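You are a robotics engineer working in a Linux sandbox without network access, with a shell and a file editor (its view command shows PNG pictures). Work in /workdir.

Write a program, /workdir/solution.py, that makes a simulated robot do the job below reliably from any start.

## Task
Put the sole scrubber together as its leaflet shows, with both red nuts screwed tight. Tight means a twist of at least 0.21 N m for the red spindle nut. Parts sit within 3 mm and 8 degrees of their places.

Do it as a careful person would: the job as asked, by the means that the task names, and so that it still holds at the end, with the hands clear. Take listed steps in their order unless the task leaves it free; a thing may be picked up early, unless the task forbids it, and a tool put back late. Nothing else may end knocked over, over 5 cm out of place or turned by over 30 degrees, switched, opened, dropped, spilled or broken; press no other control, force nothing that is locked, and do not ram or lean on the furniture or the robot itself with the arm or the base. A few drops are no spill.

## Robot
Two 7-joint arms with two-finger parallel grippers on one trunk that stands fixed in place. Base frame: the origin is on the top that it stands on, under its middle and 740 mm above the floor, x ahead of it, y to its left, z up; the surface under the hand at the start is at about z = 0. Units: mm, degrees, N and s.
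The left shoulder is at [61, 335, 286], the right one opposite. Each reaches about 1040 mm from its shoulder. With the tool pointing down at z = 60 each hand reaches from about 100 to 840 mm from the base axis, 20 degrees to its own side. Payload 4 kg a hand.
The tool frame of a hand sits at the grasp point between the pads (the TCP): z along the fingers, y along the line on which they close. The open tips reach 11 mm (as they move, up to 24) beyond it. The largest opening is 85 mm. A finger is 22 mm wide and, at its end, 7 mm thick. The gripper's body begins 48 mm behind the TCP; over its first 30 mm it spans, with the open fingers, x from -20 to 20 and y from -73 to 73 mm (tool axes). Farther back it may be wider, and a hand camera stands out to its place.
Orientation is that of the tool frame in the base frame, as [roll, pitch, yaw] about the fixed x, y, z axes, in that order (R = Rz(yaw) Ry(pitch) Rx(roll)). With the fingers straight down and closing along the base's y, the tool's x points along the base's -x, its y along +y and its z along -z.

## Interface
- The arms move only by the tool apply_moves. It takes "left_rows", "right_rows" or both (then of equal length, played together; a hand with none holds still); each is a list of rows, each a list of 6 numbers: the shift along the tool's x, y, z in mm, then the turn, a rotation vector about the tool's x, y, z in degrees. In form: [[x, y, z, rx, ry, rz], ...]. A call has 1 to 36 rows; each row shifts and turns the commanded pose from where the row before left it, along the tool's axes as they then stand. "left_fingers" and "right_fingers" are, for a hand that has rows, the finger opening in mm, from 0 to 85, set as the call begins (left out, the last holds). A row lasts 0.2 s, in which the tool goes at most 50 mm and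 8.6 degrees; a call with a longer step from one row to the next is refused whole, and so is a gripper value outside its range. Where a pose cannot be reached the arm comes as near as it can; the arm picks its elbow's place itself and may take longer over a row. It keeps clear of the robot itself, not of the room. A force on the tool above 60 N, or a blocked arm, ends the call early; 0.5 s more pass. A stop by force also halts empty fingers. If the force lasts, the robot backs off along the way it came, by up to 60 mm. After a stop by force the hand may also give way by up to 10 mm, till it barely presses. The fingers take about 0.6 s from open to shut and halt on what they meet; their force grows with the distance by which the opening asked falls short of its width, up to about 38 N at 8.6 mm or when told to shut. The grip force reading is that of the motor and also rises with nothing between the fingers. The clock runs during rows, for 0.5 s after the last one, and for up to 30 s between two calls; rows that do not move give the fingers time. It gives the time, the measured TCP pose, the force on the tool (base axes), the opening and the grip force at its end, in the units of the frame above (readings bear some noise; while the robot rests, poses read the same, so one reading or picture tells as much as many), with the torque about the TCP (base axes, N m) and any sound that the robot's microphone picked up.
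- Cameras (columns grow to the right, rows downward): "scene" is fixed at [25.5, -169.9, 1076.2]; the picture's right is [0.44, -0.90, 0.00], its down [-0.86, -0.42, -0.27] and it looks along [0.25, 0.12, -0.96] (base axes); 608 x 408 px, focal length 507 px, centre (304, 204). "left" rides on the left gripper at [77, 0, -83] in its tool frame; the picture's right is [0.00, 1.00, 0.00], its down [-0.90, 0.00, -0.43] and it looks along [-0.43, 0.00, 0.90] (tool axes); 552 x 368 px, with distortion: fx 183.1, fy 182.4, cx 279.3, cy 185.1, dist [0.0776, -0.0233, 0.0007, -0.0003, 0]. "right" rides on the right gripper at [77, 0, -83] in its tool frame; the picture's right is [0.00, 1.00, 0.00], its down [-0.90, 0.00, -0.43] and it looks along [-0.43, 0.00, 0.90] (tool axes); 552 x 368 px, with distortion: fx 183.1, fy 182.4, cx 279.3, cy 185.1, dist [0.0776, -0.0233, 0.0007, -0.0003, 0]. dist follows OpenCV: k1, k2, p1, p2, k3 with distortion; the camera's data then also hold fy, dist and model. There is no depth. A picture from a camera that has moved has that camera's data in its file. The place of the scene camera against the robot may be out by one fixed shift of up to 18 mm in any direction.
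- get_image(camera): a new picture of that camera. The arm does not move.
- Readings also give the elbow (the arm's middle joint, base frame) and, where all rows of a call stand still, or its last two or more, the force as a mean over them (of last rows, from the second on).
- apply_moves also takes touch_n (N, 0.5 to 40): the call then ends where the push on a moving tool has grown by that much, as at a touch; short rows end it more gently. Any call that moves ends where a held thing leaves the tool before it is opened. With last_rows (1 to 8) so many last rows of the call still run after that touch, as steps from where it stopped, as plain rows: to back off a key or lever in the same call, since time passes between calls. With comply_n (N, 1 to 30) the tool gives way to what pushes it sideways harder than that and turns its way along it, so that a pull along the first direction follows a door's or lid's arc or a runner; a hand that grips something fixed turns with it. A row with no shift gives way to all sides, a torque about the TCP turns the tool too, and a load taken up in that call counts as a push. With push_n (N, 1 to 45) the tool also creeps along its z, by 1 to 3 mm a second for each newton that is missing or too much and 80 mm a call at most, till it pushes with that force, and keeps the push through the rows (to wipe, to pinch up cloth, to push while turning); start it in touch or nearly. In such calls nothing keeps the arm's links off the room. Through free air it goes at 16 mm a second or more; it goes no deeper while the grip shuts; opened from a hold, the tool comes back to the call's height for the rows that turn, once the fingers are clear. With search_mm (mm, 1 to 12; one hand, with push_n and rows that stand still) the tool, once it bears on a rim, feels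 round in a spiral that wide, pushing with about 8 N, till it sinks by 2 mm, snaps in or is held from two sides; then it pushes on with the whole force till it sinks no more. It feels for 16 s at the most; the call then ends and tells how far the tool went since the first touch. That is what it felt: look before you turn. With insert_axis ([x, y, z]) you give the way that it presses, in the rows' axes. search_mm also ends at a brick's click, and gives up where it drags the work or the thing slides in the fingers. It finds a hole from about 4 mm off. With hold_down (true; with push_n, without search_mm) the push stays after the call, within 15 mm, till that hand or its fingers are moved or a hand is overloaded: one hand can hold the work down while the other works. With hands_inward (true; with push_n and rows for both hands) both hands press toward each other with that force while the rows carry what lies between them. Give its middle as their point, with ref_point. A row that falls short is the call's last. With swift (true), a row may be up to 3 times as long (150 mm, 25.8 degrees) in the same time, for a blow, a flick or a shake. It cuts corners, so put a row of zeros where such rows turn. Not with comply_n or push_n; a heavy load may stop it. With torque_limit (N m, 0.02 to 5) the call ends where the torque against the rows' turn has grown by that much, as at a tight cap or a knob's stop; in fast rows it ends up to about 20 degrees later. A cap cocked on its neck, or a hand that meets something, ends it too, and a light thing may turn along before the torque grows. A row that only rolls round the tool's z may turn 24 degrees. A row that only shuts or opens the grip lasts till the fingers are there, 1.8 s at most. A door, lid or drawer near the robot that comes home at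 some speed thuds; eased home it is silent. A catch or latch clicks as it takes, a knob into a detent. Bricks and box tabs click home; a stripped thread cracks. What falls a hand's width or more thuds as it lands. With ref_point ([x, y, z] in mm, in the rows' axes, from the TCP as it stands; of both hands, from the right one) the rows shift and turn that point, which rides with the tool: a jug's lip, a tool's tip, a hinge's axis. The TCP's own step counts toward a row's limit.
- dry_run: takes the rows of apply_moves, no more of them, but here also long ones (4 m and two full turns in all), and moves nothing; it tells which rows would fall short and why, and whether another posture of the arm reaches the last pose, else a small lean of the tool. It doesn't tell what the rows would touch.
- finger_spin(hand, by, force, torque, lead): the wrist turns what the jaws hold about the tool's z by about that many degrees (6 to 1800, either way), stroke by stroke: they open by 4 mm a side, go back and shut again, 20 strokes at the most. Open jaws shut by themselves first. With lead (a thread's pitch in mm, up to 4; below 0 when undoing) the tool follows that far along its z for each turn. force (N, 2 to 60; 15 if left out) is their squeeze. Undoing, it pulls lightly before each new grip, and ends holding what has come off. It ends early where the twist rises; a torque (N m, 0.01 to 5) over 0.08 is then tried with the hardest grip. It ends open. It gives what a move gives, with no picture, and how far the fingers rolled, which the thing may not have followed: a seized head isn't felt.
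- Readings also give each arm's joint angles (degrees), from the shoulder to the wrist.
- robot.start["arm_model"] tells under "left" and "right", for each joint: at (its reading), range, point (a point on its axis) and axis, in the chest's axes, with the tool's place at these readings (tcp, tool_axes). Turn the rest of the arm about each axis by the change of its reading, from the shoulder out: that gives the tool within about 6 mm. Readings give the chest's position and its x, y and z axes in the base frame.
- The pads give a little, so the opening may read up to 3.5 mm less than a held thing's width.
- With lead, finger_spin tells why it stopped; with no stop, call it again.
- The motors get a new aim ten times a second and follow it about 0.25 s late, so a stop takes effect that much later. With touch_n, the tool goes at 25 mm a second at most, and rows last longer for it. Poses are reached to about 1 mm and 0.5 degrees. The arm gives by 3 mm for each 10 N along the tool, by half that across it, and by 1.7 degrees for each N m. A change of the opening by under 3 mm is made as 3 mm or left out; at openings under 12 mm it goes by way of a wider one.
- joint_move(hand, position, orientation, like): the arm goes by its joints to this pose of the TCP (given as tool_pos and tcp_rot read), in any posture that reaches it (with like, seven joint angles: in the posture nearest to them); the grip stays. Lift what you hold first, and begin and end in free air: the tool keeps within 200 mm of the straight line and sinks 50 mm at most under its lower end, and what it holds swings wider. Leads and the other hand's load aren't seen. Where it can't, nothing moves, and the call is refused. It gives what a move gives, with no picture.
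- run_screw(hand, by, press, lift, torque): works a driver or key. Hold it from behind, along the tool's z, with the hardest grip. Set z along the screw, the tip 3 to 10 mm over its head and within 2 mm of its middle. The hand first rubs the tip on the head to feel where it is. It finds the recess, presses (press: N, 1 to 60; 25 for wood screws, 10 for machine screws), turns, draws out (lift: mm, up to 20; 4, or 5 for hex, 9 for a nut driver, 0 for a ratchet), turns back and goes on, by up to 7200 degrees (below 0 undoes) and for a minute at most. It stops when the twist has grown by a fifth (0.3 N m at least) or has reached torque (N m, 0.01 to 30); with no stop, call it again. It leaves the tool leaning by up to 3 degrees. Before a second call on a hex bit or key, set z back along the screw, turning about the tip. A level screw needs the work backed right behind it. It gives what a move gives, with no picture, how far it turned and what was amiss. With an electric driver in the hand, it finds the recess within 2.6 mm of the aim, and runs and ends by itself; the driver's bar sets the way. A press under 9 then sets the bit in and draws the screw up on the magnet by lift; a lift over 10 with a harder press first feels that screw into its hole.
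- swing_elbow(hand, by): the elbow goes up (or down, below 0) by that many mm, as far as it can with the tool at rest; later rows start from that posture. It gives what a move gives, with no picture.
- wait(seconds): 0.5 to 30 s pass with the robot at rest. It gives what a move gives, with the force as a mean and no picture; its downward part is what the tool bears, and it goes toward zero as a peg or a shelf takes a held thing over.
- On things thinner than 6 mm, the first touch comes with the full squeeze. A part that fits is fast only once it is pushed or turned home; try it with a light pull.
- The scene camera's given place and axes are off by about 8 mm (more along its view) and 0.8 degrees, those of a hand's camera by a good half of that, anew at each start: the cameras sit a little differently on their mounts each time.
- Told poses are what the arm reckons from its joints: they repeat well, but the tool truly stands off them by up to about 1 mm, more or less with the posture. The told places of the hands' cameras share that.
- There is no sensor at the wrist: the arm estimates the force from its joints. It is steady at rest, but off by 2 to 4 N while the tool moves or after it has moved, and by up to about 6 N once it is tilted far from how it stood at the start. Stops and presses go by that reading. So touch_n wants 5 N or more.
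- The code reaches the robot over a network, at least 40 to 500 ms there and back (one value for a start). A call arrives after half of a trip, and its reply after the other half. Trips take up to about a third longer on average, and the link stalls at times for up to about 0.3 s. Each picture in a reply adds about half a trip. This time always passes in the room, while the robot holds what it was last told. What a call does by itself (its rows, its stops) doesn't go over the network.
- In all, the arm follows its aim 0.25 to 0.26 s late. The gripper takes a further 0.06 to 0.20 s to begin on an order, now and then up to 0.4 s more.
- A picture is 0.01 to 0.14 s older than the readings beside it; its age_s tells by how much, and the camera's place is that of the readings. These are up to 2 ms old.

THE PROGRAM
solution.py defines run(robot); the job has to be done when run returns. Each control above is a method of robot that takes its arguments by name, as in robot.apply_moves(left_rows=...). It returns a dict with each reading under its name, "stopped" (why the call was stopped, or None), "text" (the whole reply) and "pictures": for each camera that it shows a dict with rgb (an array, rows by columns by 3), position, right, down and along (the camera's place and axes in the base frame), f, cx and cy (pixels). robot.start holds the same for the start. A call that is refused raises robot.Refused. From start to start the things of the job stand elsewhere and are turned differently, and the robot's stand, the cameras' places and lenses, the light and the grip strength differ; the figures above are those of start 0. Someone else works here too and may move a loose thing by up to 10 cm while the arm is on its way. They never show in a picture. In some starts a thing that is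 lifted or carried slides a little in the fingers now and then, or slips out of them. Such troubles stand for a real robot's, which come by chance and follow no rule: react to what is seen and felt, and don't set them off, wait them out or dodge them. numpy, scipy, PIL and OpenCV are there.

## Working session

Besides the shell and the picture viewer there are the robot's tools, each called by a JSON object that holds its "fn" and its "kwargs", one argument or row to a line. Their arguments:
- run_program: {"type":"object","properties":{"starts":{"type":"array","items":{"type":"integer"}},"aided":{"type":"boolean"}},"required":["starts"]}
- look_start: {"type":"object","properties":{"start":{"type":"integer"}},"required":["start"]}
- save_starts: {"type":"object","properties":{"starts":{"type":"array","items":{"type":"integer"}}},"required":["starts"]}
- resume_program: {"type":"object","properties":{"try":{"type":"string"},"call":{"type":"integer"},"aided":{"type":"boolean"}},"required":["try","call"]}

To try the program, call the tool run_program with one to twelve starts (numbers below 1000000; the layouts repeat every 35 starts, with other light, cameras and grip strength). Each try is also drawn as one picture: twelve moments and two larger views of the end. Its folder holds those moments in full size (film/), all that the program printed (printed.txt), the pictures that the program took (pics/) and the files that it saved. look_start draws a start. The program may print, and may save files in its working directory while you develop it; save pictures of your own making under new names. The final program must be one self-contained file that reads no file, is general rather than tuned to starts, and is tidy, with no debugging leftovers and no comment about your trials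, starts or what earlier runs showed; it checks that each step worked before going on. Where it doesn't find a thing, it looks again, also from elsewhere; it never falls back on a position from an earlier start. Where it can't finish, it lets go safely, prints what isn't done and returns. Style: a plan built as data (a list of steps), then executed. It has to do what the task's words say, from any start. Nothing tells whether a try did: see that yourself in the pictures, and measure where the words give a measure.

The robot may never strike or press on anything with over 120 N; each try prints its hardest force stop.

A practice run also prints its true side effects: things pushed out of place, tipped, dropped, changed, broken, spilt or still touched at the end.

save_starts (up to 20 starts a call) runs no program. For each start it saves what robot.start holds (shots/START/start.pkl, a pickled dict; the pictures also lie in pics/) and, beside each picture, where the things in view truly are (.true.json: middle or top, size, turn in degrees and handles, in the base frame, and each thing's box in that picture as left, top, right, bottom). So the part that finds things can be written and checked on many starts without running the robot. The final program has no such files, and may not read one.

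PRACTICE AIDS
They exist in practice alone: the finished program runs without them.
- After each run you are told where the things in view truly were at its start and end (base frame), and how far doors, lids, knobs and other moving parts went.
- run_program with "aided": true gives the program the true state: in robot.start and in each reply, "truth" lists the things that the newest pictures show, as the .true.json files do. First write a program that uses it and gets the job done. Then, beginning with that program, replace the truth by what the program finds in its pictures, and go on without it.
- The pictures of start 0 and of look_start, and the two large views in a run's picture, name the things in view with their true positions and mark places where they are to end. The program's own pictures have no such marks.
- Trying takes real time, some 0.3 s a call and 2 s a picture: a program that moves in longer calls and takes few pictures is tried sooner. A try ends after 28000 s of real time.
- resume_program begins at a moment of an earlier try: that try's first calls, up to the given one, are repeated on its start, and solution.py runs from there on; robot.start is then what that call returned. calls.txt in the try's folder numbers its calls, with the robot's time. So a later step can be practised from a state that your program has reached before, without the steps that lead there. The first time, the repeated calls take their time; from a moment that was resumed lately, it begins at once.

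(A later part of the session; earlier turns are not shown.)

```bash
cd /workdir && cat src/g_plan.py src/e_map.py src/d_arm.py
```

```text
# ---------------------------------------------------------------- choosing grasps and ways

PARK = np.array([0.0, -10, 0, 40, 0, 50, 90])
LEANS = range(-40, 61, 10)
APPROACH = (150, 110, 70, 35, 0)  # heights over a grasp; the first is where the arm swings in
HOVER_Z = 180.0  # of a part's foot over the housing
LOWEST_ON_SPINDLE = 75.0  # any lower and the spindle's pin would meet the palm
SPARE = 16.0  # how much wider than a part the fingers come down on it


def tip_reach(opening):
    """How far the fingertips stand beyond the TCP."""
    return np.interp(opening, [10, 30, 40, 50, 55, 65, 75, 85], [24.5, 23.7, 22.6, 21.1, 20.1, 17.8, 14.8, 11.0])


def hand_balls(opening):
    """Balls that cover the hand: rows of x, y, z in the tool's axes and radius."""
    tip, half = tip_reach(opening), opening / 2
    finger = np.array([(x, half + 3.5, tip - 3.5, 3.5) for x in (-7.5, 0, 7.5)]
                      + [(x, half + 6.5, tip - 19, 6.5) for x in (-5, 5)]
                      + [(x, half + 17, -30, 14) for x in (-5, 5)]
                      + [(0, half + 9, tip - 36, 11), (0, min(half + 20, 51), -55, 21), (0, 45, -85, 22)])
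    body = [(0, 0, -88, 40), (77, 0, -92, 26), (45, 0, -118, 24)] + [(0, 0, -z, 46) for z in range(130, 320, 36)]
    return np.r_[finger, finger * [1, -1, 1, 1], body]


def load_balls(kind, hold):
    """Balls that cover the foot of a part, in the axes of the tool that holds it."""
    rim = circle(kind.half[0] - 5, 5)[0] if kind.round else rectangle(kind.half[0] - 5, kind.half[1] - 5, 5, 0, 15)[0]
    return np.c_[hold.inverse()(rim), np.full(len(rim), 5)]


def clearance(arm, postures, balls, solids):
    """The least gap between the solids and the arm, with these balls on its tool, in any of the postures."""
    points = []
    for joints in postures:
        elbow, wrist, tool = arm.links(joints)
        points.append(np.r_[tool(balls[:, :3]), np.linspace(wrist, elbow, 7), np.linspace(elbow, arm.shoulder, 9)[:5]])
    points, radii = np.array(points), np.r_[balls[:, 3], np.full(12, 50.0)]
    return min((solid.distance(points) - radii).min() for solid in solids)


def room(arm, tools, balls, solids):
    """The clearance along a row of tool poses; far below zero if the arm can't follow them smoothly."""
    postures = arm.follow(tools)
    return clearance(arm, postures, balls, solids) if postures else -999.0


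def awkwardness(arm, tool):
    """Grows where the wrist is nearly straight, turned over or near the end of its spin."""
    postures = arm.follow([tool])
    if not postures:
        return 999.0
    roll, tip, spin = np.abs(postures[0][4:])
    return max(25 - tip, 0) / 8 + max(roll - 70, 0) / 40 + (spin / 150) ** 4


def lowering(kind, seat, hold):
    """Tool poses on the way from over the housing down to where a part is let go."""
    lowest = max(seat.p[2], LOWEST_ON_SPINDLE * kind.round)
    return [seat.shifted(UP * (z - seat.p[2])) * hold for z in np.linspace(HOVER_Z, lowest, 4)]


def best_of(options, cost, merit, cap):
    """The option whose capped merit less its cost is highest, and that score."""
    best, top = None, -100.0
    for price, option in sorted(((cost(option), option) for option in options), key=lambda pair: pair[0]):
        if cap - price <= top:
            break
        score = min(merit(option), cap) - price
        if score > top:
            best, top = option, score
    return best, top


@dataclass(eq=False)
class Part:
    name: str
    pose: Pose = None  # None while it isn't known where the part is
    mounted: bool = False
    tries: list = field(default_factory=list)  # the grasps that were tried on it

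    @property
    def kind(self):
        return KINDS[self.name]


@dataclass
class Grasp:
    hand: Hand
    part: Part
    yaw: float
    lean: float

    def tool(self, above=0.0):
        """The tool's pose with the pads on the part, or so far above that."""
        kind, pose = self.part.kind, self.part.pose
        axes = pointing_down(self.yaw if kind.round else self.yaw + wrap(pose.yaw - self.yaw, 180), self.lean)
        tip = tip_reach(kind.width)
        pinch = axes @ [-4 * np.clip(self.lean / 20, -1, 1), 0, tip - 6]
        drop = -tip * axes[2, 2] + 11 * abs(axes[2, 0])
        return Pose(pose.p + [-pinch[0], -pinch[1], kind.floor + drop + above], axes)

    def descent(self):
        return [self.tool(above) for above in APPROACH]

    def hold(self):
        return self.part.pose.inverse() * self.tool()

    def cost(self):
        """Prefer an upright hand, a short reach, the arm that is at work already, and no repeat of a failure."""
        repeats = sum(3 + 7 * (other.hand is self.hand) * np.exp(-abs(wrap(other.yaw - self.yaw)) / 40
                                                                 - abs(other.lean - self.lean) / 20)
                      for other in self.part.tries)
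        offset = self.part.pose.p - self.hand.arm.shoulder
        return (0.15 * abs(self.lean) + 0.15 * max(-self.lean, 0) + 0.006 * np.hypot(*offset[:2]) + repeats
                + 1.0 * self.hand.parked + awkwardness(self.hand.arm, self.tool()))


class Bench:
    """What is known of the bench: the housing as each arm reckons it, the parts, and all else as solids."""

    def __init__(self, hands):
        self.hands, self.housing, self.others = hands, {}, []
        self.parts = [Part(name) for action, name, _ in PLAN if action == "mount"]

    def loose(self, name=None):
        return [part for part in self.parts if part.pose and not part.mounted and name in (None, part.name)]

    def solids(self, hand, without=None, axis=None):
        """All that this hand has to keep off, but for one part or what stands on one upright axis."""
        housing = self.housing[hand.name]
        things = [part_solid(part.name, part.pose) for part in self.parts if part.pose and part is not without]
        things += [Solid.column(housing([0, side * SPINDLE_Y, 0]), 7, PIN_Z) for side in (-1, 1)]
        things = [solid for solid in things if axis is None or np.hypot(*(solid.middle - axis)[:2]) > 6]
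        bases = [Solid.column(other.arm.shoulder, 48, 345 if other is hand else 760) for other in self.hands]
        trunk = [Solid.column(np.zeros(2), 60, 135), Solid.column(np.zeros(2), 32, 1100)]
        return things + bases + trunk + [Solid.box(housing, HOUSING_HALF, FRAME_Z)] + self.others

    def seat(self, hand, name, side):
        """Where the next part of this name goes."""
        housing = self.housing[hand.name]
        if not KINDS[name].round:
            return housing * Pose.flat(0, side * SLOT_Y, DECK_Z)
        axis = housing([0, side * SPINDLE_Y, 0])
        below = [part.kind.height for part in self.parts if part.mounted and np.hypot(*(part.pose.p - axis)[:2]) < 6]
        return housing * Pose.flat(0, side * SPINDLE_Y, COLLAR_Z + sum(below))

    def placing(self, hand, part, hold, side):
        """The best of the turns in which a part, so held, fits its seat, and the clearance there."""
        kind, seat = part.kind, self.seat(hand, part.name, side)
        balls, solids = hand_balls(kind.width + 11), self.solids(hand, part, seat.p)

        def merit(pose):
            return room(hand.arm, lowering(kind, pose, hold), balls, solids)

        def cost(pose):
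            return awkwardness(hand.arm, pose * hold)

        return best_of([seat * Pose.flat(0, 0, 0, yaw) for yaw in np.arange(0, 360, kind.period or 30)], cost, merit, 6)

    @staticmethod
    def picking(grasp, solids):
        return room(grasp.hand.arm, grasp.descent(), hand_balls(grasp.part.kind.width + SPARE), solids)

    def choose_grasp(self, name, side):
        """The loose part of this name, the arm and the grasp with the most room at both ends."""
        options = [Grasp(hand, part, yaw, lean) for part, hand, lean in product(self.loose(name), self.hands, LEANS)
                   for yaw in part.pose.yaw + np.arange(0, 360, 10 if part.kind.round else 180)]
        solids = {(hand, part): self.solids(hand, part) for part, hand in product(self.loose(name), self.hands)}

        def merit(grasp):
            gap = self.picking(grasp, solids[grasp.hand, grasp.part])
            if gap < -30:
                return gap
            return min(gap, 14) + 2 * min(gap - 4, 0) + min(self.placing(grasp.hand, grasp.part, grasp.hold(), side)[1] - 5, 0)

        return best_of(options, Grasp.cost, merit, 14)[0]

    def route(self, hand, goal):
        """Postures by which the arm swings to a goal posture with room to spare."""
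        if not self.others:  # the survey keeps high above the bench
            return [goal]
        balls, held = hand_balls(hand.width), hand.load and hand.load.part
        if held:
            balls = np.r_[balls, load_balls(held.kind, hand.load.hold())]
        solids = self.solids(hand, held) + [Solid.column(np.zeros(2), 3000, 0.0)]

        def raised(joints):
            return [joints - [0, pitch, 0, bend, 0, 0, 0] for pitch, bend in ((10, 0), (10, 15), (20, 25), (0, 40))
                    if joints[3] - bend > 25 and joints[1] - pitch > -30]

        def merit(way):
            legs = zip([hand.joints] + way, way)
            return clearance(hand.arm, np.concatenate([np.linspace(*leg, 16)[1:] for leg in legs])[:-1], balls, solids)

        vias = raised(hand.joints) + raised(goal) + raised((hand.joints + goal) / 2)
        ways = [[goal]] + [[via, goal] for via in vias] + [[*two, goal] for two in product(raised(hand.joints), raised(goal))]
        return best_of(ways, lambda way: 3 * len(way), merit, 28)[0] or [goal]


# ---------------------------------------------------------------- what stands in the way

class Solid:
    """An upright convex prism with a level or sloping top."""

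    def __init__(self, corners, top, slope=(0.0, 0.0), shrink=0.0):
        self.corners = cv2.convexHull(np.asarray(corners, np.float32)[:, :2].copy())[:, 0].astype(float)
        self.normals = unit(np.roll(self.corners, -1, 0) - self.corners)[:, ::-1] * [1, -1]
        self.offsets = (self.normals * self.corners).sum(1) - shrink
        self.top, self.slope = top, np.array(slope)
        self.middle = np.append(self.corners.mean(0), 0.0)

    @staticmethod
    def box(pose, half, top):
        return Solid(pose([[x * half[0], y * half[1], 0] for x, y in product((-1, 1), (-1, 1))]), top)

    @staticmethod
    def column(middle, radius, top):
        return Solid(circle(radius, 0, 16)[0][:, :2] + middle[:2], top)

    def distance(self, points):
        side = (points[..., :2] @ self.normals.T - self.offsets).max(-1)
        above = (points[..., 2] - self.top - points[..., :2] @ self.slope) / np.hypot(1, np.linalg.norm(self.slope))
        return np.hypot(np.maximum(side, 0), np.maximum(above, 0)) + np.minimum(np.maximum(side, above), 0)


def part_solid(name, pose):
    kind = KINDS[name]
    top = pose.p[2] + kind.height
    return Solid.column(pose.p, kind.half[0], top) if kind.round else Solid.box(pose, kind.half, top)


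def sweep_heights(views, xs, ys):
    """Points at which the views agree on the pattern that they see, from a sweep of level planes."""
    shades = [cv2.GaussianBlur(np.log(view.channel("light") + 0.15), (0, 0), 0.7) for view in views]
    levels, agreement = np.arange(0, 280, LEVEL_STEP), []
    for z in levels:
        grid = level_grid(xs, ys, z).astype(np.float32)
        total, squares, count = np.zeros((3, len(xs), len(ys)), np.float32)
        for view, shade in zip(views, shades):
            if view.camera.p[2] > z + 50:
                pattern, seen = view.sample(shade, grid)
                seen = cv2.GaussianBlur(seen.astype(np.float32), (0, 0), 1.5) > 0.999
                pattern -= cv2.GaussianBlur(pattern, (0, 0), 1.5)
                pattern *= seen / np.sqrt(cv2.GaussianBlur(pattern * pattern, (0, 0), 1.8) + 1e-3)
                total, squares, count = total + pattern, squares + pattern * pattern, count + seen
        agreement.append(cv2.GaussianBlur(total * total - squares, (0, 0), 1.8) / np.maximum(count * (count - 1), 12))
    return level_grid(xs, ys, levels[np.argmax(agreement, 0)])[np.max(agreement, 0) > 0.25]


def clusters(points, least):
    """Groups of at least so many points that hang together."""
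    cells = np.round((points - points.min(0)) / [2 * CELL, 2 * CELL, LEVEL_STEP]).astype(int)
    filled = np.zeros(cells.max(0) + 1, bool)
    filled[tuple(cells.T)] = True
    labels = ndimage.label(ndimage.maximum_filter(filled, (7, 7, 4)))[0][tuple(cells.T)]
    return [points[labels == label] for label in np.flatnonzero(np.bincount(labels) >= least)]


def enclose(points):
    """A solid round the points; a leaning board is taken to go on above what was seen of it."""
    level = np.c_[points[:, :2], np.ones(len(points))]
    triples = np.random.default_rng(0).integers(len(points), size=(300, 3))
    planes = (np.linalg.pinv(level[triples]) @ points[triples, 2:])[..., 0]
    fits = np.abs(planes @ level.T - points[:, 2]) < 10
    board = fits[fits.sum(1).argmax()]
    *slope, top = np.linalg.lstsq(level[board], points[board, 2], rcond=None)[0]
    steepness = np.linalg.norm(slope)
    if steepness < 1 or board.mean() < 0.4 or points[board, 2].min() > 40:
        return Solid(points, np.percentile(points[:, 2], 90) + 8, shrink=6.0)
    seen = points[board, :2]
    foot, ridge = (seen + np.outer(z - top - seen @ slope, slope) / steepness ** 2 for z in (0.0, BOARD_Z))
    return Solid(np.r_[foot, ridge], top + 5, slope, shrink=3.0)


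def wall_behind(outward, offset):
    """The solid that fills all beyond a line."""
    along = np.array([-outward[1], outward[0]])
    return Solid([2000 * a * along + (offset + 2000 * b) * outward for a, b in product((-1, 1), (0, 1))], 3000.0)


def find_walls(marks, inside):
    """Walls that rise from long straight marks on the bench, beyond all the points inside."""
    walls = []
    while True:
        best = (150, None, None)
        for outward in circle(1, 0, 720)[1][:, :2]:
            beyond = np.sort(marks @ outward)
            beyond = beyond[beyond > (inside @ outward).max()]
            counts = np.searchsorted(beyond, beyond + 14) - np.arange(len(beyond))
            if len(beyond) and counts.max() > best[0]:
                best = (counts.max(), outward, beyond[counts.argmax()] + 7)
        _, outward, offset = best
        if outward is None:
            return walls
        walls.append(wall_behind(outward, offset))
        marks = marks[marks @ outward < offset - 25]


def map_bench(views, known):
    """Solids for all that the views show besides the known solids: furniture, leaflets and walls."""
    def clear_of(solids, points):
        return points[np.min([solid.distance(points) for solid in solids], 0) > 22]

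    points = clear_of(known, sweep_heights(views, np.arange(60, 840, 2 * CELL), np.arange(-680, 680, 2 * CELL)))
    solids = [enclose(group) for group in clusters(points[points[:, 2] > 15], 120)]
    solids = [solid for solid in solids if solid.distance(np.array([k.middle for k in known])).min() > 0]
    inside = np.concatenate([solid.corners for solid in known])
    unseen = wall_behind(np.array([1.0, 0.0]), max(inside[:, 0].max() + 80, 700))
    return solids + [unseen] + find_walls(clear_of(solids + [unseen], points[points[:, 2] < 9])[:, :2], inside)


# ---------------------------------------------------------------- the arms

class Arm:
    """Kinematics of one arm, kept in the elbow-up posture in which its links lie in an upright plane."""

    def __init__(self, start, hand):
        model = start["arm_model"][hand]
        chest = Pose(np.array(start["chest position"]), np.array(start["chest axes"]).T)
        points, tcp = chest(model["point"]), chest(model["tcp"])
        self.shoulder = np.array([points[0, 0], points[0, 1], points[1, 2]])
        self.upper, self.fore, self.hand = np.linalg.norm(np.diff([*points[1:6:2], tcp], axis=0), axis=1)
        self.limits = np.array(model["range"]) + np.outer([5, 3, 3, 4, 5, 4, 7], [1, -1])
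        self.limits[3, 0] = 22  # a nearly straight elbow follows rows badly
        side = SIDE[hand]
        self.signs = np.array([-side, 1, side, 1, side, 1, side])

    def posture(self, tool, roll_near=0.0):
        """Joint angles that reach the tool pose, or None; of the wrist's two ways, the one nearer to this roll."""
        wrist = tool.p - self.hand * tool.R[:, 2] - self.shoulder
        bend = (wrist @ wrist - self.upper ** 2 - self.fore ** 2) / (2 * self.upper * self.fore)
        if abs(bend) > 1:
            return None
        bend = np.arccos(bend)
        pitch = np.arctan2(np.hypot(*wrist[:2]), wrist[2]) - np.arctan2(self.fore * np.sin(bend),
                                                                        self.upper + self.fore * np.cos(bend))
        swing, pitch, bend = np.degrees([np.arctan2(wrist[1], wrist[0]), pitch, bend])
        rest = (turn("z", swing) @ turn("y", pitch + bend)).T @ tool.R * [-1, -1, 1]
        near = roll_near * self.signs[4]
        roll = near + wrap(np.degrees(np.arctan2(rest[1, 2], rest[0, 2])) - near, 180)
        rest = turn("z", -roll) @ rest
        tip, spin = np.degrees([np.arctan2(rest[0, 2], rest[2, 2]), np.arctan2(rest[1, 0], rest[1, 1])])
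        joints = np.array([swing, pitch, 0, bend, roll, tip, spin]) * self.signs
        return joints if np.all((joints > self.limits[:, 0]) & (joints < self.limits[:, 1])) else None

    def follow(self, tools):
        """Postures that go smoothly through a row of tool poses, or None."""
        for roll in (0.0, 130.0, -130.0):
            postures = [self.posture(tools[0], roll)]
            while postures[-1] is not None and len(postures) < len(tools):
                postures.append(self.posture(tools[len(postures)], postures[-1][4]))
            if postures[-1] is not None and np.abs(np.diff(postures, axis=0)).max(initial=0) < 35:
                return postures
        return None

    def links(self, joints):
        """Elbow, wrist and tool pose at these joint angles."""
        q = joints * self.signs
        axes = turn("z", q[0]) @ turn("y", q[1])
        elbow = self.shoulder + self.upper * axes[:, 2]
        axes = axes @ turn("z", q[2]) @ turn("y", q[3])
        wrist = elbow + self.fore * axes[:, 2]
        axes = axes @ turn("z", q[4]) @ turn("y", q[5]) @ turn("z", q[6]) * [-1, -1, 1]
        return elbow, wrist, Pose(wrist + self.hand * axes[:, 2], axes)
```

```bash
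cd /workdir && cat src/b_camera.py src/c_parts.py; cat dev/hooks.py dev/rec.py; cat mk.sh lg.sh
```

```text
# ---------------------------------------------------------------- pictures

FINGER_OUTLINE = [(0, 335), (70, 268), (130, 245), (178, 202), (236, 202), (236, 285), (324, 285),
                  (324, 202), (382, 202), (430, 245), (490, 268), (552, 325), (552, 368), (0, 368)]


class Eye:
    """A hand camera: its lens, its white balance and its mount on the tool."""

    def __init__(self, picture, tool):
        self.focal = np.array([picture["f"], picture["fy"]])
        self.centre = np.array([picture["cx"], picture["cy"]])
        self.dist = np.array(picture["dist"])
        axes = np.c_[picture["right"], picture["down"], picture["along"]]
        self.mount = tool.inverse() * Pose(np.array(picture["position"], float), axes)
        self.free = np.zeros(picture["rgb"].shape[:2], np.uint8)  # pixels not hidden by open fingers
        self.free[3:-3, 3:-3] = 1
        cv2.fillPoly(self.free, [np.array(FINGER_OUTLINE)], 0)
        self.white = np.ones(3, np.float32)

    def balance(self, views):
        """Take the bench, which fills most of these views, as neutral grey of brightness 1."""
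        self.white = np.median(np.concatenate([v.rgb[self.free > 0][::7] for v in views]), 0).astype(np.float32)

    def pixels(self, points):
        """Pixels of points given in the camera's axes, and whether the lens takes them in."""
        depth = np.maximum(points[..., 2], 1e-3)
        x, y = np.clip(points[..., 0] / depth, -3, 3), np.clip(points[..., 1] / depth, -3, 3)
        k1, k2, p1, p2, k3 = self.dist.tolist()
        r2 = x * x + y * y
        gain = 1 + r2 * (k1 + r2 * (k2 + r2 * k3))
        bent = np.stack([x * gain + 2 * p1 * x * y + p2 * (r2 + 2 * x * x),
                         y * gain + 2 * p2 * x * y + p1 * (r2 + 2 * y * y)], -1)
        return bent * self.focal + self.centre, (points[..., 2] > 1) & (r2 < 3.0)


class View:
    """One picture and the tool pose it was taken from."""

    def __init__(self, eye, rgb, tool):
        self.eye, self.rgb, self.tool = eye, rgb, tool

    @property
    def camera(self):
        return self.tool * self.eye.mount

    def project(self, points, camera=None):
        camera = camera or self.camera
        return self.eye.pixels((points - camera.p) @ camera.R)[0]

    def locate(self, points):
        """Pixels of the points (far outside the picture where the lens misses them)."""
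        camera = self.camera
        pixels, seen = self.eye.pixels((points - camera.p) @ camera.R)
        return np.where(seen[..., None], pixels, -99).astype(np.float32)

    def sample(self, image, points):
        """Values of the image at a 2-D array of points, and where open fingers don't hide them."""
        pixels = self.locate(points)
        return (cv2.remap(image, pixels, None, cv2.INTER_LINEAR),
                cv2.remap(self.eye.free, pixels, None, cv2.INTER_NEAREST) > 0)

    def shows(self, points):
        return self.sample(self.eye.free, points[None])[1][0]

    def colours(self):
        return self.rgb.astype(np.float32) / self.eye.white

    def channel(self, name):
        return tint(self.colours(), name)


def tint(colours, name):
    """How much white-balanced colours show the named quality."""
    red, green, blue = np.moveaxis(colours, -1, 0)
    level = colours.max(-1) + 0.12
    return {"light": lambda: (red + green + blue) / 3,
            "warm": lambda: red - blue,
            "green": lambda: (green - red) / level,
            "red": lambda: (red - green - np.abs(green - blue)) / level,
            "orange": lambda: np.minimum(red - blue, 2.5 * (green - blue)) / level,
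            "yellow": lambda: (np.minimum(red, green) - blue) / level,
            "blue": lambda: (blue - red) / level}[name]()


def level_grid(xs, ys, z):
    return np.stack(np.broadcast_arrays(xs[:, None], ys[None, :], z), -1)


def match_oblong(image, cell, half_x, half_y):
    """For each cell of a map, how well an oblong there is filled and set off from its rim, and its best turn."""
    reach = int((np.hypot(half_x, half_y) + 15) / cell)
    offsets, yaws, scores = np.arange(-reach, reach + 1) * cell, np.arange(0, 180, 3), []
    for yaw in yaws:
        beyond = np.abs(level_grid(offsets, offsets, 0.0) @ turn("z", yaw))[..., :2] - [half_x, half_y]
        core, rim = beyond.max(-1) < 0, (beyond.max(-1) >= 0) & (beyond.max(-1) < 12)
        ends, sides = rim & (beyond[..., 0] >= 0), rim & (beyond[..., 1] >= 0)
        scores.append(cv2.filter2D(image, -1, core / core.sum() - 0.25 * (ends / ends.sum() + sides / sides.sum())))
    return np.max(scores, 0), yaws[np.argmax(scores, 0)]


def find_edges(view, image, points, normals, reach, sign):
    """Search the image across the model's edges for the steepest rise (sign 1), fall (-1) or either (0).

    Returns the pixels found, the search directions and the steepness.
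    """
    start = view.project(points)
    along = view.project(points + 0.1 * np.cross(UP, normals)) - start
    across = unit(along[:, ::-1] * [1, -1])
    across *= np.sign(((view.project(points + 0.1 * normals) - start) * across).sum(1))[:, None]
    return search_across(image, start, across, reach, sign)


def search_across(image, start, across, reach, sign):
    steps = np.arange(-reach - 0.75, reach + 0.76, 0.25)
    track = (start[:, None] + steps[None, :, None] * across[:, None]).astype(np.float32)
    profile = cv2.remap(image, track, None, cv2.INTER_CUBIC)
    slope = profile[:, 4:] - profile[:, :-4]
    slope = np.where(np.reshape(sign, (-1, 1)) == 0, np.abs(slope), slope * np.reshape(sign, (-1, 1)))
    best, rows = slope[:, 1:-1].argmax(1) + 1, np.arange(len(start))
    before, peak, after = slope[rows, best - 1], slope[rows, best], slope[rows, best + 1]
    fine = np.clip(0.5 * (before - after) / np.minimum(before - 2 * peak + after, -1e-6), -1, 1)
    return start + (steps[best + 2] + 0.25 * fine)[:, None] * across, across, peak


# ---------------------------------------------------------------- the housing, and calibration on it

def spot_housing(views):
    """Rough pose of the housing: the green oblong of its size that the views agree on."""
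    xs, ys = np.arange(100, 800, 2 * CELL), np.arange(-600, 600, 2 * CELL)
    votes, count = 0, 0
    for view in views:
        green, seen = view.sample(view.channel("green"), level_grid(xs, ys, DECK_Z))
        votes, count = votes + (seen & (green > 0.13)), count + seen
    green = ndimage.grey_closing(votes / np.maximum(count, 2), 5) ** 3
    scores, yaws = match_oblong(green.astype(np.float32), 2 * CELL, *HOUSING_HALF)
    row, column = np.unravel_index(scores.argmax(), scores.shape)
    return Pose.flat(xs[row], ys[column], 0, wrap(yaws[row, column], 180)) if scores.max() > 0.3 else None


def match_frames(view, housing):
    """Pixels of the deck's four outer frame corners, by matching a drawing of the black frames."""
    cell = 1.5
    xs, ys = np.arange(-105, 105.1, cell), np.arange(-195, 195.1, cell)
    x, y = np.meshgrid(xs[28:-28], ys[28:-28], indexing="ij")
    black = np.hypot(x, np.abs(y) - SPINDLE_Y) < COLLAR_R
    for middle, half_x, half_y in FRAMES:
        outside = np.maximum(np.abs(x) - half_x, np.abs(y - middle) - half_y)
        black |= (outside > -0.5) & (outside < FRAME_WALL + 0.5)
    drawing = cv2.GaussianBlur(black.astype(np.float32), (0, 0), 1.0)
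    drawing -= cv2.GaussianBlur(drawing, (0, 0), 5.0)
    shade = -np.log(view.colours()[..., 1] + 0.1)
    best = (-1.0, None)
    for scale, yaw in product(np.arange(0.94, 1.061, 0.015), np.arange(-6, 6.1, 1.5)):
        guess = housing * Pose.flat(0, 0, (DECK_Z + FRAME_Z) / 2, yaw)
        top, seen = view.sample(shade, guess(level_grid(xs * scale, ys * scale, 0.0)))
        seen = seen.astype(np.float32)
        top = seen * (top - cv2.GaussianBlur(top * seen, (0, 0), 5.0) / (cv2.GaussianBlur(seen, (0, 0), 5.0) + 1e-3))
        _, score, _, (column, row) = cv2.minMaxLoc(cv2.matchTemplate(top, drawing, cv2.TM_CCORR_NORMED))
        if score > best[0]:
            best = (score, guess, scale, np.array([row - 28, column - 28, 0]) * cell)
    _, guess, scale, shift = best
    corners = np.array([[sx * 46.0, sy * 110.0, 0.0] for sx, sy in product((-1, 1), (-1, 1))])
    return corners + UP * (DECK_Z + FRAME_Z) / 2, view.project(guess((corners + shift) * scale))


def frame_edges(view, housing, reach):
    """Outline of the frames and collars against the green deck: model points, pixels, directions."""
    pieces = []
    for middle, half_x, half_y in FRAMES:
        for wall, outward in ((0.0, -1), (FRAME_WALL, 1)):
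            points, normals = rectangle(half_x + wall, half_y + wall, 0.0, 5 + wall, 6)
            pieces.append((points + [0, middle, 0], normals * outward))
    for side in (-1, 1):
        points, normals = circle(COLLAR_R, 0.0, 16)
        pieces.append((points + [0, side * SPINDLE_Y, 0], normals))
    points, normals = map(np.concatenate, zip(*pieces))
    facing = ((housing.inverse()(view.camera.p) - points) * normals).sum(1) > 0
    points[:, 2] = np.where(facing, DECK_Z, FRAME_Z)
    pixels = view.locate(housing(points))
    usable = view.shows(housing(points))
    for side in (-1, 1):
        spindle = view.project(housing(np.linspace([0, side * SPINDLE_Y, DECK_Z], [0, side * SPINDLE_Y, PIN_Z], 30)))
        usable &= np.linalg.norm(pixels[:, None] - spindle, axis=2).min(1) > 9
    points, normals = points[usable], normals[usable]
    found, across, steep = find_edges(view, view.colours()[..., 1].copy(), housing(points), normals @ housing.R.T, reach, 1)
    clear = steep > 0.4 * np.median(steep)
    return points[clear], found[clear], across[clear]


def calibrate(views, housing):
    """Fit the camera's mount and the housing's pose to views from all round.

    Returns the pose and the median misfit in pixels.
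    """
    eye = views[0].eye

    def adjust(sights):
        def moved(step):
            return housing * Pose.flat(step[0], step[1], 0, step[2]), eye.mount.nudged(step[3:])

        def misfit(step):
            pose, mount = moved(step)
            return np.concatenate([((view.project(pose(points), view.tool * mount) - found) * across).sum(1)
                                   for view, (points, found, across) in zip(views, sights)] + [0.05 * step])

        fit = least_squares(misfit, np.zeros(9), loss="soft_l1", f_scale=0.3, max_nfev=25)
        return (*moved(fit.x), np.median(np.abs(fit.fun)))

    matches = [match_frames(view, housing) for view in views]
    housing, eye.mount, error = adjust([(np.repeat(corners, 2, 0), np.repeat(pixels, 2, 0), np.tile(np.eye(2), (4, 1)))
                                        for corners, pixels in matches])
    for reach in (2.0, 1.5, 1.0):
        housing, eye.mount, error = adjust([frame_edges(view, housing, reach) for view in views])
    return housing, error


# ---------------------------------------------------------------- finding the parts

def ramp(values, low, high):
    return np.clip((values - low) / (high - low), 0, 1)


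def band(image, inner, outer):
    """Mean of a bench map over a ring round each cell."""
    reach = int(outer / CELL)
    radius = np.hypot(*np.mgrid[-reach:reach + 1, -reach:reach + 1]) * CELL
    kernel = ((radius >= inner) & (radius <= outer)).astype(np.float32)
    return cv2.filter2D(image, -1, kernel / kernel.sum())


def evidence(view, xs, ys):
    """For each kind a map of how much the view speaks for such a part there, and a map of what it sees."""
    colours = view.colours()
    flange, seen = view.sample(colours, level_grid(xs, ys, KINDS["flange"].height))
    light = tint(flange, "light")
    face = band(light, 10.5, 17) + 1e-3
    blemish = np.sqrt(np.abs(band(light * light, 10.5, 17) / face ** 2 - 1))
    blemish += band(np.abs(tint(flange, "blue")) + np.abs(tint(flange, "green")), 0, 17)
    maps = {"flange": ramp(1 - band(light, 0, 4.5) / face - 2 * blemish, 0.1, 0.35) * ramp(face, 0.4, 0.6)}

    red = ramp(tint(flange, "red"), 0.2, 0.35)
    maps["nut"] = ramp(band(red, 5, 12) - 1.5 * band(red, 20, 28), 0.45, 0.7)

    ring = view.sample(colours, level_grid(xs, ys, KINDS["white ring"].height))[0]
    light, orange = tint(ring, "light"), ramp(tint(ring, "orange"), 0.15, 0.3)
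    hub = ramp(band(orange, 9.5, 13) - band(orange, 18, 25), 0.5, 0.7)
    hub *= ramp(1 - band(light, 0, 4.5) / (band(light, 9.5, 13) + 0.05), 0.2, 0.4)
    blue, bright = ramp(band(tint(ring, "blue"), 18, 25), 0.25, 0.4), ramp(band(light, 18, 25), 0.35, 0.55)
    maps["blue ring"] = hub * blue
    maps["white ring"] = hub * (1 - blue) * bright
    maps["black ring"] = hub * (1 - blue) * (1 - bright)

    yellow = ramp(tint(colours, "yellow"), 0.25, 0.38)
    smooth = cv2.blur(colours, (3, 3))
    brown = ramp(tint(smooth, "orange"), 0.12, 0.25) * (1 - yellow)
    bristles = brown * ramp(tint(smooth, "light"), 0.45, 0.3)
    for name, layers in (("guard", ((yellow, 5), (yellow, 30), (yellow, 52))), ("brush", ((brown, 8), (bristles, 26)))):
        maps[name] = np.min([view.sample(image, level_grid(xs, ys, z))[0] for image, z in layers], 0)
    return maps, band(seen.astype(np.float32), 0, 14) > 0.9


def hole_yaw(views, kind, pose):
    """The turn of a part's square hole, from the fourfold pattern of light round its rim."""
    spokes = circle(1, 0, 48)[1]
    points = np.multiply.outer([1.05, 1.17, 1.3], spokes) * HOLE_HALF + pose.p + UP * kind.height
    waves = (spokes[:, 0] + 1j * spokes[:, 1]) ** 4
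    total = sum(view.sample(view.channel("light"), points)[0].sum(0) @ waves for view in views)
    return np.degrees(np.angle(total)) / 4


def spot_parts(views, xs, ys):
    """All that looks like a part in the area, best first: (name, rough pose)."""
    votes, count = dict.fromkeys(KINDS, 0), 0
    for view in views:
        maps, seen = evidence(view, xs, ys)
        count = count + seen
        for name, kind in KINDS.items():
            votes[name] = votes[name] + seen * (cv2.dilate(maps[name], np.ones((3, 3))) if kind.round else maps[name])
    found = []
    for name, kind in KINDS.items():
        share = (votes[name] / np.maximum(count, min(len(views), 4))).astype(np.float32)
        best, yaws = ((cv2.GaussianBlur(share, (0, 0), 1.0), np.zeros_like(share)) if kind.round else
                      match_oblong(share, CELL, kind.half[0], kind.width / 2 + 1))
        while best.max() > 0.25:
            row, column = np.unravel_index(best.argmax(), best.shape)
            found.append((best.max(), name, Pose.flat(xs[row], ys[column], 0, yaws[row, column])))
            best[np.hypot(xs[:, None] - xs[row], ys - ys[column]) < 1.4 * kind.half[0]] = 0
    return [(name, pose) for _, name, pose in sorted(found, key=lambda entry: -entry[0])]


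def outline(name):
    """A part's level edges: points and outward normals, their heights on the side toward the camera and
    on the far side (None where there is no edge to go by), the tint that shows them and its outward change."""
    kind = KINDS[name]
    top, hole = kind.height, rectangle(HOLE_HALF, HOLE_HALF, 0, 2.2, 2)
    if name == "flange":
        return [(hole, top, top, "light", 1)]
    if name == "nut":
        return [(circle(3.7, 0, 12), top, top, "warm", 1), (circle(14.6, 0), 5.0, top, "red", -1)]
    if name == "guard":
        return [(rectangle(45, 9, 0, 3, 3), 0.7, 14.3, "yellow", -1), (rectangle(45, 2.5, 0, 2, 6), None, top - 1, "yellow", -1)]
    if name == "brush":
        return [(rectangle(45, 25, 0, 7, 3), 1.5, None, "orange", -1), (rectangle(42.5, 22.5, 0, 7, 4), None, top - 2, "orange", -1)]
    return [(hole, top, top, "warm", 1), (circle(HUB_R, 0), top, top, "warm", -1)]


def part_edges(view, name, pose, reach):
    """The part's edges in a view: model points, pixels found, search directions, and which are distinct."""
    eye, pieces = pose.inverse()(view.camera.p), []
    for (points, normals), near, far, channel, sign in outline(name):
        heights = np.where(((eye - points) * normals).sum(1) > 0, np.float64(near), np.float64(far))
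        keep = np.isfinite(heights)
        points, normals = (points + np.outer(heights, UP))[keep], normals[keep]
        if keep.any():
            found, across, steep = find_edges(view, view.channel(channel), pose(points), normals @ pose.R.T, reach, sign)
            pieces.append((points, found, across, steep > 0.05))
    return [np.concatenate(column) for column in zip(*pieces)]


def fit_part(views, name, pose, free, reaches=(4.0, 2.0, 1.5)):
    """Fit a part's pose to its edges, in the given ones of its six freedoms.

    Returns the pose and the share of its edges that are where that pose puts them.
    """
    for reach in reaches:
        sights = [part_edges(view, name, pose, reach) for view in views]

        def moved(step):
            whole = np.zeros(6)
            whole[list(free)] = step
            return pose.nudged(whole)

        def misfit(step):
            return np.concatenate([np.where(distinct, ((view.project(moved(step)(points)) - found) * across).sum(1), 9)
                                   for view, (points, found, across, distinct) in zip(views, sights)] + [0.02 * step])

        fit = least_squares(misfit, np.zeros(len(free)), loss="soft_l1", f_scale=0.3, max_nfev=20)
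        pose = moved(fit.x)
    return pose, np.mean(np.abs(fit.fun[:-len(free)]) < 1.0)


def measure(views, name, pose):
    """Pose of a part that stands level about here, and the share of its edges that bear it out."""
    kind = KINDS[name]
    if kind.period != 90:
        return fit_part(views, name, pose, (0, 1) if kind.round else (0, 1, 5))
    for reaches in ((4.0, 2.0), (1.5,)):
        pose, support = fit_part(views, name, Pose.flat(*pose.p, hole_yaw(views, kind, pose)), (0, 1), reaches)
    return Pose.flat(*pose.p, hole_yaw(views, kind, pose)), support




# ---- dev hooks
def _kindof(n):
    for k,v in {'black brush':'black ring','blue brush':'blue ring','white brush':'white ring','flange':'flange','nut':'nut','guard':'guard','sole brush':'brush'}.items():
        if k in n: return v
def _near(name,p):
    c=[t for t in REC.truth if _kindof(t['name'])==name]
    if not c: return None
    t=min(c,key=lambda t:np.linalg.norm(np.array(t['centre'])-p)); return t['centre'],t['yaw'],t['tilt']
def _wrapm(cls,name,pre=None,post=None):
    f=getattr(cls,name)
    def g(*a,**k):
        if pre: pre(*a,**k)
        try: r=f(*a,**k)
        except Setback as e:
            if not getattr(e,'told',0): e.told=1; dbg(f'!! #{REC.n} t={REC.clock} SETBACK in {name}:',e)
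            raise
        if post: post(r,*a,**k)
        return r
    setattr(cls,name,g)
_wrapm(Job,'mount',lambda j,n,s:dbg(f'== #{REC.n} t={REC.clock} mount',n,s))
_wrapm(Job,'tighten',lambda j,n,s:dbg(f'== #{REC.n} t={REC.clock} tighten',n,s))
_wrapm(Job,'recover'); _wrapm(Job,'travel')
_wrapm(Job,'search',lambda j,m:dbg('search',m))
_wrapm(Job,'search_all',lambda j:dbg('search_all'))
_wrapm(Job,'survey',None,lambda r,j:dbg('survey',{h:(P.p,round(P.yaw,2)) for h,P in j.bench.housing.items()},'missing',[p.name for p in j.bench.parts if not p.pose],'solids',len(j.bench.others)))
_wrapm(Job,'update',None,lambda r,j,v,*a:(r and len(v)<20) and dbg('update changed',[(p.name,p.pose and p.pose.p[:2].round()) for p in j.bench.parts if not p.mounted]))
_wrapm(Job,'pick',lambda j,g:dbg(f'pick {g.hand.name} {g.part.pose.p[:2].round()} yaw {g.yaw%360:.0f} lean {g.lean} gap {j.bench.picking(g,j.bench.solids(g.hand,g.part)):.1f}'),
       lambda r,j,g:dbg('  held',g.part.pose.p[:2],round(g.part.pose.yaw,1),'w',g.hand.width,'truth',_near(g.part.name,g.part.pose.p)))
_wrapm(Job,'insert',lambda j,h,k,hold,seat:(setattr(REC,'n0',REC.n),dbg('  hover',seat.p,round(seat.yaw),'truth',_near(h.load.part.name,seat.p+UP*100))),
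       lambda r,j,h,k,hold,seat:dbg('  in: calls',REC.n-REC.n0,'foot %.1f'%(h.tool*hold.inverse()).p[2]))
_wrapm(Bench,'route',None,lambda r,b,h,g:len(r)>1 and dbg('  route',len(r)))
_wrapm(Hand,'spin',None,lambda r,h,t:dbg('  spin',r,h.tool.p,REC.clock))


# ---- dev recorder
import pickle as _pk, time as _tm, builtins as _bi, traceback as _tb
_LOG=open('log.txt','a',buffering=1)
def dbg(*a): _bi.print(*a,file=_LOG)
np.set_printoptions(precision=2,suppress=True,linewidth=220)
class _Rec:
    def __init__(s,robot):
        s._r=robot; s.Refused=robot.Refused; s.start=robot.start; s.f=open('rec.pkl','wb'); s.n=0; s.truth=[]; s.clock=0; s._dump('start',{},robot.start)
    def _dump(s,name,kw,r):
        if isinstance(r,dict):
            r=dict(r); r['pictures']={c:dict(P,rgb=cv2.imencode('.png',P['rgb'])[1]) for c,P in r.get('pictures',{}).items()}
            for c in ('left','right','scene'): r.pop(c,None)
            if r.get('truth'): s.truth=r['truth']
            s.clock=r.get('clock',s.clock)
        _pk.dump((name,kw,r),s.f); s.f.flush()
    def __getattr__(s,name):
        def call(**kw):
            s.n+=1
            try: r=getattr(s._r,name)(**kw)
            except s.Refused as e:
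                dbg(f'#{s.n} REFUSED',name,e); s._dump(name,kw,str(e)); raise
            s._dump(name,kw,r)
            extra=[l for l in r['text'].split('\n') if any(k in l for k in ('sound','leant','heard','thud','crack','microphone'))]
            if (r.get('stopped') and 'as much as was asked' not in r['stopped']) or extra: dbg(f'#{s.n} t={s.clock} {name} STOP',r.get('stopped'),extra)
            return r
        return call
_run=run
def run(robot):
    global REC
    REC=_Rec(robot)
    try: _run(REC)
    except Exception:
        dbg(_tb.format_exc()); raise
#!/bin/sh
cd /workdir
if [ "$1" = final ]; then cat src/[a-h]_*.py > solution.py; else cat src/[a-h]_*.py dev/hooks.py dev/rec.py > solution.py; fi
python -m pyflakes solution.py 2>/dev/null; python -c "import solution"; rm -f log.txt
grep -E '^(go|jm|grip|   truth|=====|spin)' $1 | sed -e 's/ q \[.*\] clk/ clk/' -e 's/\]|right_elbow.*//' -e 's/stopped in row \([0-9]*\).*got/TOUCH\1/' -e 's/ brush ring//g' -e 's/stop None //' -e 's/ \[\] [0-9.]*s$//'
```

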